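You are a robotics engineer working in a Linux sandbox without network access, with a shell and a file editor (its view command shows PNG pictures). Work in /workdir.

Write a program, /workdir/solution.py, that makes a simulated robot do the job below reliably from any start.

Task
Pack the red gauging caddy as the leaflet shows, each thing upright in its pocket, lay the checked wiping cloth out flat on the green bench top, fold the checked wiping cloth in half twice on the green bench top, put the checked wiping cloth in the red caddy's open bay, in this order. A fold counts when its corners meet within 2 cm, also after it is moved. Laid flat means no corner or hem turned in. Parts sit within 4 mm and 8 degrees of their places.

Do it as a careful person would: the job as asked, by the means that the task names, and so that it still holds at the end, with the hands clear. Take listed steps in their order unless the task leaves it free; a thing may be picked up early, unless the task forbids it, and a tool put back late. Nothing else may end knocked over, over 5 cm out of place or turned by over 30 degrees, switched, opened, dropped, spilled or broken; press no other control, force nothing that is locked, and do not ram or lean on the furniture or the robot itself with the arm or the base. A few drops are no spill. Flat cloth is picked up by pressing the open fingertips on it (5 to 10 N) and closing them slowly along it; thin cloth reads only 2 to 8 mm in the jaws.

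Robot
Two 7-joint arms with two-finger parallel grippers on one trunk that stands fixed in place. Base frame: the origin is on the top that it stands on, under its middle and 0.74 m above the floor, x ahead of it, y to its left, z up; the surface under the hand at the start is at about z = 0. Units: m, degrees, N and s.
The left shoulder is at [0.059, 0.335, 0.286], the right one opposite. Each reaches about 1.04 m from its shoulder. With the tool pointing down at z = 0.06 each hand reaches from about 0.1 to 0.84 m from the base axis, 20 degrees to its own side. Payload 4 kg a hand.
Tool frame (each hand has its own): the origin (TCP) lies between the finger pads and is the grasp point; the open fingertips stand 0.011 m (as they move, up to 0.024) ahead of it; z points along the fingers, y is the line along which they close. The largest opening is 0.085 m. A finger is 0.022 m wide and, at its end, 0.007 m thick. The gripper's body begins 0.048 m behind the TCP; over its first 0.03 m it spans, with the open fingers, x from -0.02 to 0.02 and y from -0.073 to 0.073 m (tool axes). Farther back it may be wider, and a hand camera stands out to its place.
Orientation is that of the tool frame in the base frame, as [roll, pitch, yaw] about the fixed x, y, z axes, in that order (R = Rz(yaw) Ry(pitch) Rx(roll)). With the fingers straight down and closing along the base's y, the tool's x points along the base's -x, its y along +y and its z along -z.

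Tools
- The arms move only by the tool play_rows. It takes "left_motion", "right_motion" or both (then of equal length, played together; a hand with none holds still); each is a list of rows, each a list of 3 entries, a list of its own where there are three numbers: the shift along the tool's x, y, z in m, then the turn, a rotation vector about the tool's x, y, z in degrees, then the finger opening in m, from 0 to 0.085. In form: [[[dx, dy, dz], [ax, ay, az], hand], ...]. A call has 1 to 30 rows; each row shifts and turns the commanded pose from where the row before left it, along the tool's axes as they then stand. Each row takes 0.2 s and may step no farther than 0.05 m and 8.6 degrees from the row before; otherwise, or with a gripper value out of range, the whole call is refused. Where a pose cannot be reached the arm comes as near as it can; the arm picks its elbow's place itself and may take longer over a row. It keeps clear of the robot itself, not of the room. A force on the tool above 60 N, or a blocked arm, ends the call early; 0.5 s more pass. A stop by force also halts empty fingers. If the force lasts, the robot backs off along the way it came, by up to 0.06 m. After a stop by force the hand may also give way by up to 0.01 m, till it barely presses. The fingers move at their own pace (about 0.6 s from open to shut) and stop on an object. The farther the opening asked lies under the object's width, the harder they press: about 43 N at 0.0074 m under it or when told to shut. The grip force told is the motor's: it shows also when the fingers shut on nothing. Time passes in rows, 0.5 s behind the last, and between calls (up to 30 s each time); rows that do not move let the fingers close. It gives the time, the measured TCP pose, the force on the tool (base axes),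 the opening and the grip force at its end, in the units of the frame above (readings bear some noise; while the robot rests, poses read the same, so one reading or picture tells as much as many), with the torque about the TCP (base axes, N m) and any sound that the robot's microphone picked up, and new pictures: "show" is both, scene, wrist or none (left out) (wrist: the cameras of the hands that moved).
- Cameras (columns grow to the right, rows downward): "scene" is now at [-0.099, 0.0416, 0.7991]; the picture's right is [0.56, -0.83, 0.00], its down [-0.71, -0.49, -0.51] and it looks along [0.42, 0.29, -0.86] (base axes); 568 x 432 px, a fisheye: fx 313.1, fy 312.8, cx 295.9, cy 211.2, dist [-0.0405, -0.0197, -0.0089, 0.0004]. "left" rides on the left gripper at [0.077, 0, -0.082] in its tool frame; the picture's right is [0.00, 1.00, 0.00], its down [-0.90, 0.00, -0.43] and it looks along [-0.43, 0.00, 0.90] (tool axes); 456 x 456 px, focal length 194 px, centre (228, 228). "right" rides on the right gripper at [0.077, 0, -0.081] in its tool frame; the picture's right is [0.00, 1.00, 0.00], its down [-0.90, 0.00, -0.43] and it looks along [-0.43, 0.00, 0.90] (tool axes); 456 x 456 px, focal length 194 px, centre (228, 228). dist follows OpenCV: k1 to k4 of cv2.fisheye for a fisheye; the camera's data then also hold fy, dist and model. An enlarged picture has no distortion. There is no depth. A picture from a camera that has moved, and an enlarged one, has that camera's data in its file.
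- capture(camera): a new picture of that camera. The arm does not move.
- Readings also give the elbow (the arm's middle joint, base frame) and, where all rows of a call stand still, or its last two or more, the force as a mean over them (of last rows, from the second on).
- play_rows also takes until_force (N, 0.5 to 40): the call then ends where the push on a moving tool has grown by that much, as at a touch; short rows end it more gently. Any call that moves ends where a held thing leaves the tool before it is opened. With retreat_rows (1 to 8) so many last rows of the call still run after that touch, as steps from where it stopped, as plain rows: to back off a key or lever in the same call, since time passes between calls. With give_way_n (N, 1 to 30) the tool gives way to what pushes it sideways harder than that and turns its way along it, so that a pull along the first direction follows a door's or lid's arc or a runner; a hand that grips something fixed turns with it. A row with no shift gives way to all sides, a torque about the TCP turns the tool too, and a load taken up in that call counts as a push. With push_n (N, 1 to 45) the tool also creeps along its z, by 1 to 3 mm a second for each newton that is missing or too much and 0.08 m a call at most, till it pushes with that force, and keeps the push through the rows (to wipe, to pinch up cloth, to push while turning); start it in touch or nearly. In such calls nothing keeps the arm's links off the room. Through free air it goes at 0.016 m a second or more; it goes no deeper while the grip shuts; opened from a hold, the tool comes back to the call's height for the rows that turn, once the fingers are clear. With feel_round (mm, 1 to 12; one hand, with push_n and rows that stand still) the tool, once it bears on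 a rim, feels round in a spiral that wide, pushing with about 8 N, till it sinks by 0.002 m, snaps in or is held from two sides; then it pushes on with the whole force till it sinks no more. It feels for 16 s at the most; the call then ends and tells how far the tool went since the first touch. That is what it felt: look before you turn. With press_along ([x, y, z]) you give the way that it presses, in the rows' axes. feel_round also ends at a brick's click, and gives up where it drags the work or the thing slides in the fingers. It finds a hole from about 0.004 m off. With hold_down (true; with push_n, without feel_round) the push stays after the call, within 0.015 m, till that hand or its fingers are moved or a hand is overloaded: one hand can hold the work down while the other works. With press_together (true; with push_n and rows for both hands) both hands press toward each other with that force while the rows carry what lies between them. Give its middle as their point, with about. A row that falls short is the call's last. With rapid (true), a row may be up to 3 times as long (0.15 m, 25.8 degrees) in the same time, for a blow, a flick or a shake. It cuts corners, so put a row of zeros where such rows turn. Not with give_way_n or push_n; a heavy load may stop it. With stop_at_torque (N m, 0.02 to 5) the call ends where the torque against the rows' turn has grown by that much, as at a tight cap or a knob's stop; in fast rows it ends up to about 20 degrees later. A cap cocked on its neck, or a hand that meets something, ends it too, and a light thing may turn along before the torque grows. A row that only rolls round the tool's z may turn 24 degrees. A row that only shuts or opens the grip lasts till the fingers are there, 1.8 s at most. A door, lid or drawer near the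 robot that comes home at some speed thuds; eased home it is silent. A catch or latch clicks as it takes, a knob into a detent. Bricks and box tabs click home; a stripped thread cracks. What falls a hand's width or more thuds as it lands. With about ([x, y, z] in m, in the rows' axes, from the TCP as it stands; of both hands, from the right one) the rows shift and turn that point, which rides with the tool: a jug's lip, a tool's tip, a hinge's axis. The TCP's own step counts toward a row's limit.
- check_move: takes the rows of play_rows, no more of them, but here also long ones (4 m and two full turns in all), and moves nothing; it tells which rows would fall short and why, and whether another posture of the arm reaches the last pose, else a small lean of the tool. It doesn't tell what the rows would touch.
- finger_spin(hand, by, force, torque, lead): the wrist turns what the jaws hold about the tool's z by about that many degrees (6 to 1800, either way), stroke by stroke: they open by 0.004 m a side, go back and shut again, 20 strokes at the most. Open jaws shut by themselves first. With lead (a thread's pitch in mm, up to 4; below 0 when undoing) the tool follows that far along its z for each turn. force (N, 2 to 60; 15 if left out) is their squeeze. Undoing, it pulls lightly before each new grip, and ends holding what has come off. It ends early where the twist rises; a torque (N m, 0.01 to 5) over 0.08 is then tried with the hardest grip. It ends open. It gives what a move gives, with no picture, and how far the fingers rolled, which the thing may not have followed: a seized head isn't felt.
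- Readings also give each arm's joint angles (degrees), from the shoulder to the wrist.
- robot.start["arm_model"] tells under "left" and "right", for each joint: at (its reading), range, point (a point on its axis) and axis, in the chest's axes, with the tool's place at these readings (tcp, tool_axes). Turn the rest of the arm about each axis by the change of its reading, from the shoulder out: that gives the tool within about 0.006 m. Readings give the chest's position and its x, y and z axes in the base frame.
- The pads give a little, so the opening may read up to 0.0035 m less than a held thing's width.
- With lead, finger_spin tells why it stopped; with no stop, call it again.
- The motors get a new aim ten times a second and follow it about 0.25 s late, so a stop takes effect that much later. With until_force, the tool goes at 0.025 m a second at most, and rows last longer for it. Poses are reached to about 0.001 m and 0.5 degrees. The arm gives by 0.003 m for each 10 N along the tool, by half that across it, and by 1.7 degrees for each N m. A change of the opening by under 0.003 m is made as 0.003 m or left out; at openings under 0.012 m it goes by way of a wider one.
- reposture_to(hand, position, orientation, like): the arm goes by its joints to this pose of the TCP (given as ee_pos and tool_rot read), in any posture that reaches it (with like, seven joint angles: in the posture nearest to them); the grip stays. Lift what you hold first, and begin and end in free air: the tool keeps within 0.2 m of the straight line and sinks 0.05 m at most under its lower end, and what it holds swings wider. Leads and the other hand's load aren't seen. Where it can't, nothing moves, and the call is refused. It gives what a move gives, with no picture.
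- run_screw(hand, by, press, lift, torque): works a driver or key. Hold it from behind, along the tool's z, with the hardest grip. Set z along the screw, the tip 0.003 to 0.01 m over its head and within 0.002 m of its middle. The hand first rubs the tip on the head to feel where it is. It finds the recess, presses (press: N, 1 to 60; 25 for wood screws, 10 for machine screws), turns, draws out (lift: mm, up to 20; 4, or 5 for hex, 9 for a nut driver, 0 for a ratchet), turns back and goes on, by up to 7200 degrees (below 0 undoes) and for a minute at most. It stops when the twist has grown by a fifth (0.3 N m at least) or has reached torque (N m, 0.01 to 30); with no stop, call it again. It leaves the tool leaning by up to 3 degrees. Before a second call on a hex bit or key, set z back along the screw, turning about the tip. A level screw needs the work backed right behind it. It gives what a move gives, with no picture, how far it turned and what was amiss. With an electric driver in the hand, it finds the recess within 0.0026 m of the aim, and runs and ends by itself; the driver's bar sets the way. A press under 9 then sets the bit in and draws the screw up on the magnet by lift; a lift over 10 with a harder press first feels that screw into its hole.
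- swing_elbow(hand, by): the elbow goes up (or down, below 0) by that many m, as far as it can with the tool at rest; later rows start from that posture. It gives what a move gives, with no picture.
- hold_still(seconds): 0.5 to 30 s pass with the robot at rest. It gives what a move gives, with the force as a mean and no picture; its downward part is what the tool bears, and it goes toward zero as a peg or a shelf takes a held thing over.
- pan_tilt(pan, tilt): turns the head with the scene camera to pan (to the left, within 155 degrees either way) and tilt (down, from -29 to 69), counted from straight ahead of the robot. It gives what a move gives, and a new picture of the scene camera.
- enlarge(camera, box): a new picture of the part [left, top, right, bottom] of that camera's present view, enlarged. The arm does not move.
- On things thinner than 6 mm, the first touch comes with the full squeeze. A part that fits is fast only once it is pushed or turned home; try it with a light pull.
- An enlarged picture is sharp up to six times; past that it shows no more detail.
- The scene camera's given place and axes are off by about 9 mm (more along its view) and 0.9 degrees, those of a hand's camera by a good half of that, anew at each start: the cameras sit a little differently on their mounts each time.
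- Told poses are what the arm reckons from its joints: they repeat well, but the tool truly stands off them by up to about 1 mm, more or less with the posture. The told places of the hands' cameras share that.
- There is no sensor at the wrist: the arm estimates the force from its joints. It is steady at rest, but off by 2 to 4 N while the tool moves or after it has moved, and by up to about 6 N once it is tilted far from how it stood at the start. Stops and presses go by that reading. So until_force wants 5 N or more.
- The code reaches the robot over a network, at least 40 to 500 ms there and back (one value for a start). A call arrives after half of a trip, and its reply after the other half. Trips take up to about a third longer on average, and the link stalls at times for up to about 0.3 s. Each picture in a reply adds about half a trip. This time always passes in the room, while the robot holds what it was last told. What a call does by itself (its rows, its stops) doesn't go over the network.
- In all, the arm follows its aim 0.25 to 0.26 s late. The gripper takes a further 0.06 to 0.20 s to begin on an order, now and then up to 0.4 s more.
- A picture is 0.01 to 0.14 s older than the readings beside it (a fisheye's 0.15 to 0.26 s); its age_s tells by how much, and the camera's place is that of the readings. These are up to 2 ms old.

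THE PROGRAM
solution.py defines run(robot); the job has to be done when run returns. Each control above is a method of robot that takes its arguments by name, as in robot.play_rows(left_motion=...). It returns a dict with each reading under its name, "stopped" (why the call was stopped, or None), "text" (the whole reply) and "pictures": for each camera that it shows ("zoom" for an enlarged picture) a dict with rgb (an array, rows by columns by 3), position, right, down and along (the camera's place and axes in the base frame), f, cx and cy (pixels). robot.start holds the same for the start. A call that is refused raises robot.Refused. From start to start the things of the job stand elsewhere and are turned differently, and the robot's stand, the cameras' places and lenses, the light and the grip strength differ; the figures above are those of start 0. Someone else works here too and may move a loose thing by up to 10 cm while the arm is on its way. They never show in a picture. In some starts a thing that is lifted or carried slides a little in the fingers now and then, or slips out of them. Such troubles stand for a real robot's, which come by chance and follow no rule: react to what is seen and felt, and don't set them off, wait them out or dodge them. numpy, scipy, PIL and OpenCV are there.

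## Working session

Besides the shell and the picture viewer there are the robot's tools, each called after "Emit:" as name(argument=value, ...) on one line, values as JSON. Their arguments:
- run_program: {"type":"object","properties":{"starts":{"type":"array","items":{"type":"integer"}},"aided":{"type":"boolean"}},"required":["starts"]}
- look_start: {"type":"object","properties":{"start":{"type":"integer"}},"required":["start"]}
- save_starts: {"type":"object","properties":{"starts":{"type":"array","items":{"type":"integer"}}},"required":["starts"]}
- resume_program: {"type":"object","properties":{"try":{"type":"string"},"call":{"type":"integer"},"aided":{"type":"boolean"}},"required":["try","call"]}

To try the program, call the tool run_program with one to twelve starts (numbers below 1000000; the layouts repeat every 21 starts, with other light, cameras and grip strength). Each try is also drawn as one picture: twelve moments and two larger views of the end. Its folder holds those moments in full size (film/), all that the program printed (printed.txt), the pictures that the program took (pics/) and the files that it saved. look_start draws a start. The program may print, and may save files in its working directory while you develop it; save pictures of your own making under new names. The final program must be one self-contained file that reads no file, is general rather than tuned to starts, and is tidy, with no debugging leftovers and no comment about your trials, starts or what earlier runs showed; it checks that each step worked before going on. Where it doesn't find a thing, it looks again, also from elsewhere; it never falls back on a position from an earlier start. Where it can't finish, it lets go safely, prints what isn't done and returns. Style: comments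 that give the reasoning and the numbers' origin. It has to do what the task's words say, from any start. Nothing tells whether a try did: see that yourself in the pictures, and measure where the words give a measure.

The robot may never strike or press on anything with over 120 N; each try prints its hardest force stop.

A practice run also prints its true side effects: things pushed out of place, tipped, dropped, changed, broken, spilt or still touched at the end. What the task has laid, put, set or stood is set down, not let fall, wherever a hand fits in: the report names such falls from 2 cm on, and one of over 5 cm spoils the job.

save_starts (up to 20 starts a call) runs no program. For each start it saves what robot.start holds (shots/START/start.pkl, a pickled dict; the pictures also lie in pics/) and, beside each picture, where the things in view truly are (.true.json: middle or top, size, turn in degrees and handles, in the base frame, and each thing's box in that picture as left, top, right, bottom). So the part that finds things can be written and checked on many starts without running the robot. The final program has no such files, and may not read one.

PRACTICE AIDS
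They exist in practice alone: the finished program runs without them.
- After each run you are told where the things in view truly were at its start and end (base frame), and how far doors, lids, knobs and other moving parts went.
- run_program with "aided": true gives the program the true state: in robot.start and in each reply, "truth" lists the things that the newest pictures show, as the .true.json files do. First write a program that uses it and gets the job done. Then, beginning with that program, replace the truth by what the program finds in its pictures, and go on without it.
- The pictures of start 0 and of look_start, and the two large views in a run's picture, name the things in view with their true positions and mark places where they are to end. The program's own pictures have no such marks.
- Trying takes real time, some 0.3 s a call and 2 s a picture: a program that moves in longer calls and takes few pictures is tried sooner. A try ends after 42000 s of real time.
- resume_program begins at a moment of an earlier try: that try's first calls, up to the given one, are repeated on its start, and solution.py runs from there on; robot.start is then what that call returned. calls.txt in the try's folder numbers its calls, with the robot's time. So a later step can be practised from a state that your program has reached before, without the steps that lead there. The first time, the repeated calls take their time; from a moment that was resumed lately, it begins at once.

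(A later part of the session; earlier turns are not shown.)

View /tmp/b.png

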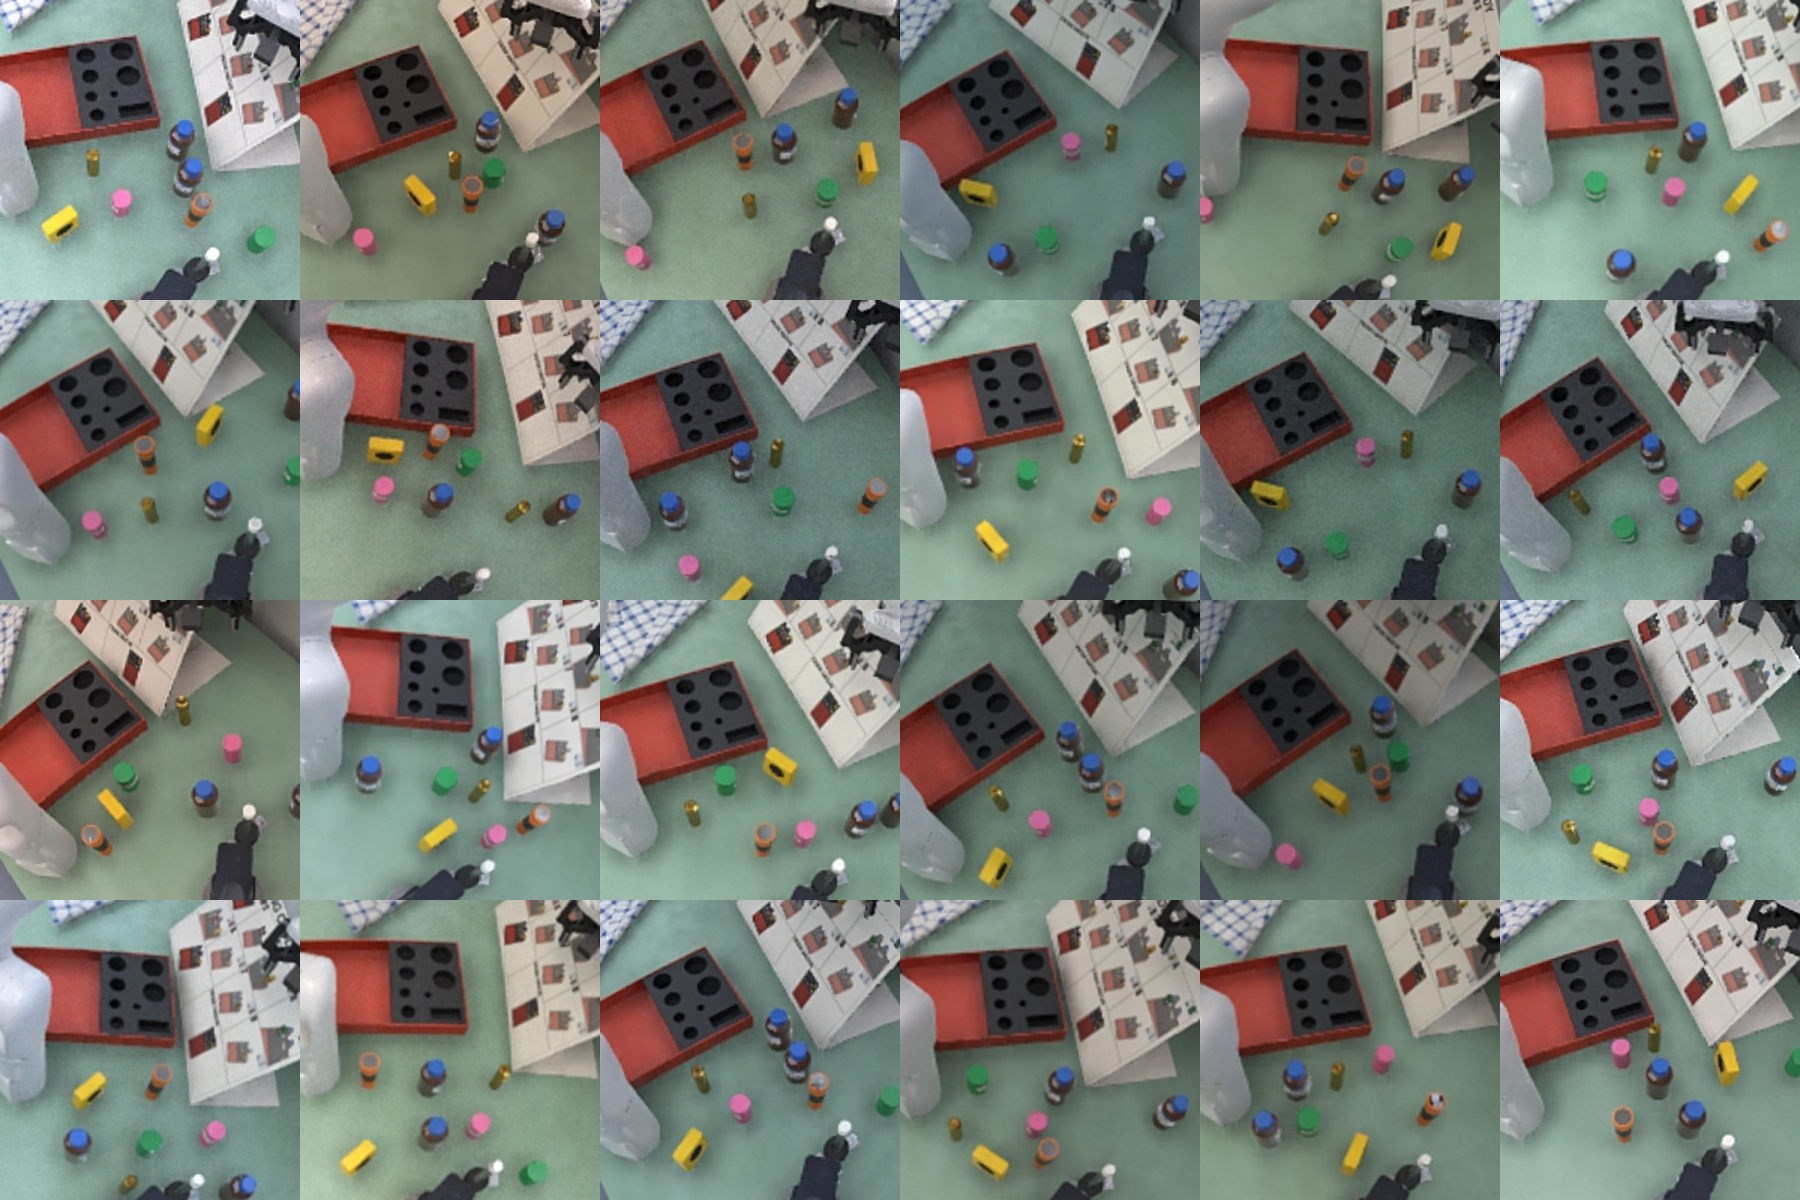

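```bash
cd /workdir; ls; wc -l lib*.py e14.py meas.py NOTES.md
```

```text
NOTES.md
col.py
e1.py
e10.py
e11.py
e12.py
e13.py
e14.py
e2.py
e3.py
e4.py
e5.py
e6.py
e7.py
e8.py
e9.py
kin.py
lg.sh
lib0.py
lib1.py
lib2.py
lib3.py
lib4.py
lib5.py
lib6.py
meas.py
mk.py
mm.py
mont.py
pics
plan.py
prof.py
runs
shots
solution.py
spyl.py
start0
  131 lib0.py
  109 lib1.py
   78 lib2.py
   77 lib3.py
   44 lib4.py
   63 lib5.py
  153 lib6.py
   77 e14.py
   70 meas.py
   35 NOTES.md
  837 total
```

```bash
cd /workdir; cat lib0.py lib1.py
```

```text
import numpy as np, time
from scipy.spatial.transform import Rotation as Rot
np.set_printoptions(precision=4,suppress=True,linewidth=200)
LOG=open('log.txt','w')
def log(*a): print(*a,file=LOG,flush=True)
Z=np.array([0,0,1.]); BM=np.array([[1,1,0],[-1,1,0],[0,0,2**.5]])/2**.5
U,V=BM[0],BM[1]
BASE={'left':np.array([0.06,0.33,0]),'right':np.array([0.06,-0.33,0])}
def unit(v): v=np.array(v,float); return v/np.linalg.norm(v)
def flat(v): return np.array([v[0],v[1],0.0])
def az(d): return np.degrees(np.arctan2(d[1],d[0]))
def dirn(a): return np.array([np.cos(np.radians(a)),np.sin(np.radians(a)),0])
def Rm(rpy): return Rot.from_euler('xyz',rpy,degrees=True).as_matrix()
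def tip(w): return .024-.057*(.995-np.sqrt(1-(-.1+w/.114)**2))
def ori(psi,lean=(0,0,0)):
    """lean: horizontal vector, degrees, toward which the body leans"""
    return Rot.from_rotvec(np.cross(Z,lean),degrees=True).as_matrix()@Rot.from_euler('z',psi,degrees=True).as_matrix()@np.diag([-1.,1,-1])
def split(R):
    up=-R[:,2]; ax=np.cross(Z,up); s=np.linalg.norm(ax); ang=np.degrees(np.arctan2(s,up[2]))
    lean=flat(up)/max(s,1e-9)*ang
    R0=Rot.from_rotvec(-np.cross(Z,lean),degrees=True).as_matrix()@R
    return az(-R0[:,0]),lean
def rel(h,p,psi): return (psi-az(p-BASE[h]))%360
class Bot:
    def __init__(s,robot): s.r=robot; s.last=robot.start; s.g={'left':0.085,'right':0.085}; s.t0=time.time()
    def pose(s,h): return np.array(s.last[h+'_ee_pos']),Rm(s.last[h+'_tool_rot'])
    def rows(s,h,way,step=0.045,turn=8.3):
        p,R=s.pose(h); out=[]
        for q,Q,g in way:
            q=np.array(q,float); Q=R if Q is None else Q; g=s.g[h] if g is None else g; s.g[h]=g
            (a,la),(b,lb)=split(R),split(Q)
            da=rel(h,q,b)-rel(h,p,a)+(az(q-BASE[h])-az(p-BASE[h])+180)%360-180
            n=max(1,int(np.ceil(max(np.linalg.norm(q-p)/step,1.03*np.hypot(da,np.linalg.norm(lb-la))/turn))))
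            for i in range(1,n+1):
                N=ori(a+da*i/n,la+(lb-la)*i/n)
                out.append([(R.T@(q-p)/n).tolist(),Rot.from_matrix(R.T@N).as_rotvec(degrees=True).tolist(),float(g)]); R=N
            p=q
        return out
    def go(s,h,way,step=0.045,turn=8.3,**k):
        rows=s.rows(h,way,step,turn)
        for i in range(0,len(rows),30):
            kk=dict(k)
            if i+30<len(rows): kk.pop('show',None)
            s.last=s.r.play_rows(**{h+'_motion':rows[i:i+30]},**kk)
            if s.last['stopped']: (k.get('until_force') or log('STOP',s.last['stopped'])); break
        p,R=s.pose(h)
        if not k.get('until_force') and np.linalg.norm(p-way[-1][0])>0.008: log(h,'SHORT at',p,'err',np.round(p-way[-1][0],4),'q',s.last[h+'_joint angles'])
        return s.last
def cloth(r):
    for t in r.get('truth',[]):
        if 'cloth' in t['name']: return t
def corners(r): return np.array(cloth(r)['own_corners'])
def head(p,d,near=180,h='left'):
    """heading with the closing line along d; near: wished heading relative to the azimuth"""
    c=[az(d)-90,az(d)+90]
    return min(c,key=lambda a:abs(rel(h,p,a)-near))
def say(b,tag):
    t=cloth(b.last); C=np.array(t['own_corners'])@BM.T
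    log('%-7s t=%.0f real=%.0f w=%.1f'%(tag,b.last['t'],time.time()-b.t0,b.last['left_grip_width']*1000),' '.join('%d,%d,%d'%tuple(c) for c in np.round(C*1000)),t['lies_open'],t['top_z'])
def shot(b,box=(128,170,328,370)): b.r.enlarge(camera='left',box=list(box))
def pinch(b,p,R,w=0.03,n=6,st=0.004,z0=0.06,pics=False):
    p=flat(p); ax=R[:,2]
    b.go('left',[(p-ax*(z0+0.02),R,w),(p-ax*(tip(w)+0.007),R,w)])
    b.go('left',[(p-ax*(tip(w)-0.006),R,w)],until_force=5.0)
    z=b.pose('left')[0][2]
    if pics: shot(b)
    ws=list(np.arange(w-st,0.011,-st))+[0]
    r=b.last=b.r.play_rows(left_motion=[[[0,0,0],[0,0,0],w]]*3+[[[0,0,0],[0,0,0],float(x)] for x in ws],push_n=n)
    b.g['left']=0
    if pics: shot(b)
    log('  pinch w %.3f n %d st %.3f touch %.4f end z %.4f F %.1f -> %.1f mm'%(w,n,st,z-tip(w),r['left_ee_pos'][2],r['left_ft_force'][2],r['left_grip_width']*1000),r['stopped'] or '')
    return r['left_grip_width']>0.001
def over(b,c=(0.56,0.62)):
    p=np.array([c[0],c[1],0.27])
    b.go('left',[(p,ori(-45),0.085)])
    b.r.enlarge(camera='left',box=[78,0,378,300]); say(b,'look'); return corners(b.last)
def carry(b,p,q,h,R0,R1,zend=0.006,n=8,w=0.03):
    way=[]
    for i in range(1,n+1):
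        a=np.pi*i/n; s=(1-np.cos(a))/2
        R=R0@Rot.from_rotvec(Rot.from_matrix(R0.T@R1).as_rotvec()*i/n).as_matrix()
        way.append((flat(p+(q-p)*s)+Z*(h*np.sin(a)+zend*s+0.002)-R[:,2]*0.024,R,None))
    b.go('left',way[:n//2],step=0.025); say(b,'mid')
    b.go('left',way[n//2:],step=0.025); say(b,'end')
    e=way[-1][0]
    b.go('left',[(e,R1,w),(e-R1[:,2]*0.06,R1,w)],step=0.02); say(b,'let go')
def flap(b,k):
    C=corners(b.last); m=flat(C[1]+C[3])/2; h=flat(C[3]-C[1])/2; n=np.array([-h[1],h[0],0])
    goal={0:m+n,2:m-n}[k]
    d=unit(flat(goal-C[k])); bis=unit(m-goal); bi=bis-2*(bis@d)*d
    return flat(C[k]),bi,goal,bis,d
def reach_lean(p,extra=0.0):
    """lean toward the base that keeps the wrist within 0.70 m"""
    d=flat(p-BASE['left']); r=np.linalg.norm(d)
    return -d/r*np.degrees(np.arcsin(np.clip((r-0.69+extra)/0.31,0,0.6)))
def stroke(b,p,d,L=0.12,h=0.005):
    R=ori(head(p,d,200)); h+=0.024
    b.go('left',[(p+Z*0.07,R,0),(p+Z*h,R,0)]); b.go('left',[(p+Z*h+d*L,R,0),(p+Z*0.07+d*(L+0.01),R,0)],step=0.015); say(b,'stroke')
def open_flaps(b):
    for i in range(3):
        c,bi,goal,bis,d=flap(b,0); L=np.linalg.norm(goal-c)
        if L<0.04: break
        stroke(b,c+bi*0.02+d*max(0,L/2-0.065),d)
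    for a,c2,th,w in[(12,14,90,32),(14,14,45,36),(12,12,0,30),(8,18,90,30),(12,12,90,30)]:
        C=corners(b.last); c=flat(C[2]); e1=unit(flat(C[1]-C[2])); e2=np.cross(Z,e1)
        _,bi,goal,bis,dd=flap(b,2)
        p=c+e1*a/1000+e2*c2/1000; d=e1*np.cos(np.radians(th))+e2*np.sin(np.radians(th))
        R=ori(head(p,d,200)); pinch(b,p,R,w/1000,6,0.009,z0=0.04); C1=corners(b.last)
        b.go('left',[(p+Z*0.075+dd*0.015,R,0)],step=0.02); C2=corners(b.last); shot(b,(60,60,396,396))
        mv=np.linalg.norm(C2[3]-C1[3])
        log('TRY',(a,c2,th,w),'lifted w %.1f corner z %.0f; c3 moved %.0f'%(b.last['left_grip_width']*1000,C2[2,2]*1000,mv*1000))
        if C2[2,2]>0.02 and mv<0.006:
            q=goal+bis*0.012
            b.go('left',[((p+q)/2+Z*0.085,R,0),(q-dd*0.04+Z*0.06,R,0),(q+Z*0.034,R,0)],step=0.02); say(b,'end')
            b.go('left',[(q+Z*0.034,R,0.04),(q+Z*0.08,R,0.04)],step=0.02); say(b,'let go'); return
        b.go('left',[(p+Z*0.03,R,0),(p+Z*0.03,R,0.04),(p+Z*0.06,R,0.04)],step=0.02)
def gaps(b,tag):
    C=corners(b.last); log(tag,'gaps',{(i,j):int(np.linalg.norm(C[i]-C[j])*1000) for i in range(4) for j in range(i) if np.linalg.norm(C[i]-C[j])<0.15})
def arc(b,p,q,h,psi,l1=None,n=8,step=0.025,zend=0.008,rapid=False,w=0.03):
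    way=[]
    for i in range(1,n+1):
        a=np.pi*i/n; s=(1-np.cos(a))/2; t=flat(p+(q-p)*s)
        R=ori(psi,reach_lean(t)+(0 if l1 is None else l1*s))
        way.append((t+Z*(h*np.sin(a)**0.7+zend*s+0.002)-R[:,2]*0.024,R,None))
    if rapid: b.go('left',way,step=0.15,turn=25,rapid=True)
    else:
        b.go('left',way[:n//2],step=step); say(b,'mid'); shot(b,(0,0,456,456))
        b.go('left',way[n//2:],step=step)
    say(b,'end'); shot(b,(0,0,456,456))
    e,R1,_=way[-1]
    b.go('left',[(e,R1,w),(e-R1[:,2]*0.06,R1,w)],step=0.02); say(b,'let go')
import json
L=0.312
def uv(u,v,z=0.0): return U*u+V*v+Z*z
def rotz(v,a): return Rot.from_euler('z',a,degrees=True).apply(v)
def wrap(a): return (a+180)%360-180
def mm(x): return ','.join('%d'%round(k*1000) for k in x)
def watch(b):
    p=uv(0.33,-0.10,0.26)
    b.go('right',[(p,ori(az(p-BASE['right'])-28),0.085)]); b.cam=b.r.capture(camera='right')['pictures']['right']
def spy(b,p,r=45):
    c=b.cam; d=p-np.array(c['position']); z=d@c['along']; x=c['cx']+c['f']*(d@c['right'])/z; y=c['cy']+c['f']*(d@c['down'])/z
    x=np.clip(x,r,456-r); y=np.clip(y,r,456-r)
    b.r.enlarge(camera='right',box=[int(x-r),int(y-r),int(x+r),int(y+r)])
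def square(C,use=(0,1,2,3)):
    """centre and heading of the best square; corner k lies at heading th+45+90k"""
    P=np.array([flat(C[k]) for k in use]); Q=np.array([dirn(45+90*k)*L/2**.5 for k in use])
    p,q=P-P.mean(0),Q-Q.mean(0); th=np.degrees(np.arctan2(np.cross(q,p)[:,2].sum(),(q*p).sum()))
    return P.mean(0)-rotz(Q.mean(0),th),th
def sq(m,th): return np.array([m+dirn(th+45+90*k)*L/2**.5 for k in range(4)])
def touch(b,p,R,w,z0=0.03):
    p=flat(p)
    b.go('left',[(p+Z*(z0+0.03),R,w),(p+Z*(tip(w)+0.008),R,w)])
    b.go('left',[(p+Z*(tip(w)-0.006),R,w)],until_force=5.0)
    return b.pose('left')[0][2]-tip(w)
def slide(b,p,d,q,turn,w=0.085):
    psi=head(p,d,180-turn/2); touch(b,p,ori(psi),w); z=b.pose('left')[0][2]
    b.go('left',[(flat(q)+Z*z,ori(psi+turn),w)],step=0.008,turn=3)
    b.go('left',[(flat(q)+Z*0.07,ori(psi+turn),w)])
def grab(b,p,n,w,turn=0,force=6):
    psi=head(p,n,180-turn/2); R=ori(psi); z=touch(b,p,R,w)
    ws=list(np.arange(w-0.009,0.011,-0.009))+[0]
    r=b.last=b.r.play_rows(left_motion=[[[0,0,0],[0,0,0],w]]*2+[[[0,0,0],[0,0,0],float(x)] for x in ws],push_n=force); b.g['left']=0
    log('  grab w %.0f touch %.1f -> %.1f mm'%(w*1000,z*1000,r['left_grip_width']*1000),r['stopped'] or '')
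    return psi,r['left_grip_width']
def swing(b,p,q,h,psi,turn,lean=np.zeros(3),zend=0.008,n=10,step=0.02,first=1):
    way=[]
    for i in range(first,n+1):
        a=np.pi*i/n; s=(1-np.cos(a))/2; R=ori(psi+turn*i/n,lean*i/n)
        way.append((flat(p+(q-p)*s)+Z*(h*np.sin(a)**0.8+zend*s+0.002*(1-s))-R[:,2]*0.024,R,None))
    b.go('left',way,step=step)
def release(b,kind,out):
    p,R=b.pose('left')
    way={0:[(p,R,0.04),(p+Z*0.05,R,0.04)],
         1:[(p,R,0.022),(p,R,0.022),(p+out*0.05+Z*0.01,R,0.022),(p+out*0.06+Z*0.05,R,0.022)],
         2:[(p,R,0.03),(p,R,0.03),(p+out*0.06,R,0.03),(p+out*0.06+Z*0.05,R,0.03)],
         3:[(p,R,0.07),(p,R,0.07),(p+Z*0.05,R,0.07)]}[kind]
    b.go('left',way,step=0.015)
def hems(C,k,T):
    """hem directions of flap corner k: mirror images of the flat ones"""
    d=unit(flat(T[k]-C[k])); es=[unit(T[(k+j)%4]-T[k]) for j in(1,-1)]
    es.sort(key=lambda e:abs(e@d)); return [e-2*(e@d)*d for e in es],es,d
def open_flap(b,k,kind,hf,over_):
    for a,c2,w in[(12,14,32),(12,12,30),(14,16,36),(10,16,32)]:
        C=corners(b.last); T=sq(*square(C,(1,3))); (e,n),(e1,n1),d=hems(C,k,T)
        p=flat(C[k])+e*a/1000+n*c2/1000; turn=wrap(az(e1)-az(e))
        psi,g=grab(b,p,n,w/1000,turn); C1=corners(b.last)
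        b.go('left',[(p+Z*0.07+d*0.012,ori(psi),0)],step=0.02); C2=corners(b.last)
        mv=max(np.linalg.norm(C2[j]-C1[j]) for j in(1,3)); ok=C2[k,2]>0.02 and mv<0.008 and g<0.003
        log('TRY',k,(a,c2,w),'z %.0f mv %.0f turn %.0f'%(C2[k,2]*1000,mv*1000,turn),ok)
        if ok:
            q=T[k]+e1*a/1000+n1*(c2+w/2)/1000+d*over_
            swing(b,p,q,hf*np.linalg.norm(q-p)/2,psi,turn,-n1*30*(kind==1),0.012 if kind==1 else 0.007,first=3); say(b,'end'); spy(b,q)
            release(b,kind,-n1); say(b,'let go'); spy(b,q)
            log('FLAP',k,'kind',kind,'err',mm((corners(b.last)[k]-T[k])@BM.T)); return
        b.go('left',[(p+Z*0.03,None,0),(p+Z*0.03,None,0.04),(p+Z*0.06,None,0.04)],step=0.02)
def tidy(b):
    for i in range(4):
        C=corners(b.last); m,th=square(C); T=sq(m,th)
        short=[L/2**.5-np.linalg.norm(flat(C[k])-m) for k in range(4)]; bad=[short[k]+C[k,2] for k in range(4)]
        log('TIDY m',mm(m@BM.T),'th %.0f'%(th-45),'short',mm(short),'z',mm(C[:,2]))
        k=int(np.argmax(bad))
        if bad[k]<0.010 and cloth(b.last)['lies_open']>0.96: return
        o=unit(T[k]-m); p=flat(C[k])-o*0.012
        if i%2==0:
            R=ori(head(p,o,180)); b.go('left',[(p-o*0.03+Z*0.07,R,0),(p-o*0.03+Z*0.029,R,0),(p+o*0.004+Z*0.029,R,0)],step=0.02); b.go('left',[(p+o*0.004+Z*0.018,R,0)],until_force=5.0)
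            b.go('left',[(p+o*0.004+Z*0.07,R,0)]); say(b,'pressed%d'%k)
        else:
            p=flat(C[k])-o*0.02; R=ori(head(p,o,180)); z=touch(b,p,R,0)
            b.go('left',[(p+o*(0.015+max(short[k],0))+Z*(z+0.024),R,0)],step=0.008); b.go('left',[(b.pose('left')[0]+Z*0.05,R,0)]); say(b,'pulled%d'%k)
        spy(b,flat(C[k]))
def offs(b,tag,pairs,d):
    C=corners(b.last); c=np.cross(Z,d)
    log(tag,' '.join('%d-%d:%s'%(i,j,mm([(C[i]-C[j])@d,(C[i]-C[j])@c,C[i,2]])) for i,j in pairs),cloth(b.last)['lies_open'],cloth(b.last)['top_z'])
def fold1(b,kind,a1,h1,a2,h2):
    C=corners(b.last); d=unit(flat(C[0]+C[1]-C[2]-C[3])); e=unit(flat(C[3]+C[0]-C[2]-C[1])); z=0.012 if kind==1 else 0.008
    p=flat(C[2])+e*0.013+d*0.014; psi,g=grab(b,p,d,0.034)
    q=flat(C[1])+e*0.013-d*a1; swing(b,p,q,h1,psi,0,d*30*(kind==1),z); say(b,'end'); release(b,kind,d); say(b,'let go'); offs(b,'F1a',[(2,1)],d); spy(b,uv(.75,.12),80)
    C=corners(b.last); e0=unit(flat(C[2]-C[3])); n=np.cross(Z,e0)*np.sign(np.cross(Z,e0)@d); turn=wrap(az(-e)-az(e0))
    p=flat(C[3])+e0*0.013+n*0.014; psi,g=grab(b,p,n,0.034,turn)
    q=flat(C[0])-e*0.013-d*a2; swing(b,p,q,h2,psi,turn,d*30*(kind==1),z); say(b,'end'); release(b,kind,d); say(b,'let go'); offs(b,'F1b',[(2,1),(3,0)],d); spy(b,uv(.75,.12),80)
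def fold2(b,kind,a,ins,w,h,aim):
    """far edge (0,3) onto the near one (1,2)"""
    C=corners(b.last); d=unit(flat(C[1]+C[2]-C[0]-C[3])); e=np.cross(Z,d)
    c=flat(C[0]+C[3])/2; p=c+e*a+d*ins; psi,g=grab(b,p,d,w)
    q=flat(C[1]+C[2])/2+e*a-d*aim; swing(b,p,q,h,psi,0,d*30*(kind==1),0.016 if kind==1 else 0.011); say(b,'end'); spy(b,uv(.72,.15),70)
    release(b,kind,d); say(b,'let go'); offs(b,'F2',[(2,1),(3,1),(0,1)],d); spy(b,uv(.72,.15),70)
    return d,e
def stow(b,d,e,ins,w):
    C=corners(b.last); n=unit(e-d); p=flat(C.mean(0))+n*ins
    psi,g=grab(b,p,n,w); bay=uv(0.455,0.146)
    b.go('left',[(p+n*0.04+Z*0.12,None,0),(p+n*0.10+Z*0.22,None,0),(p+n*0.10+Z*0.30,None,0)],step=0.02); say(b,'lifted'); spy(b,p+n*0.1+Z*0.15,90)
    o=unit(U+V); psi=head(bay,o,180); R=ori(psi)
    b.go('left',[(bay-o*0.085+Z*0.30,R,0),(bay-o*0.085+Z*0.23,R,0)],step=0.02); say(b,'over'); b.r.capture(camera='right')
    def at(s,z):
        t=bay+o*s; r=flat(t-BASE['left']); R=ori(psi,unit(r)*np.degrees(np.arcsin(np.clip((0.26-np.linalg.norm(r))/0.31,0,1)))*min(1,(0.23-z)/0.1))
        return (t+Z*z-R[:,2]*0.024,R,0)
    b.go('left',[at(-0.07,0.17),at(-0.02,0.12),at(0.03,0.07),at(0.07,0.035),at(0.082,0.018)],step=0.015); say(b,'down')
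    release(b,0,o); say(b,'let go'); offs(b,'BAY',[(2,1),(3,1),(0,1)],o)
    b.go('left',[(uv(0.55,0.146,0.22),ori(225),0.085)]); b.r.capture(camera='left')
```

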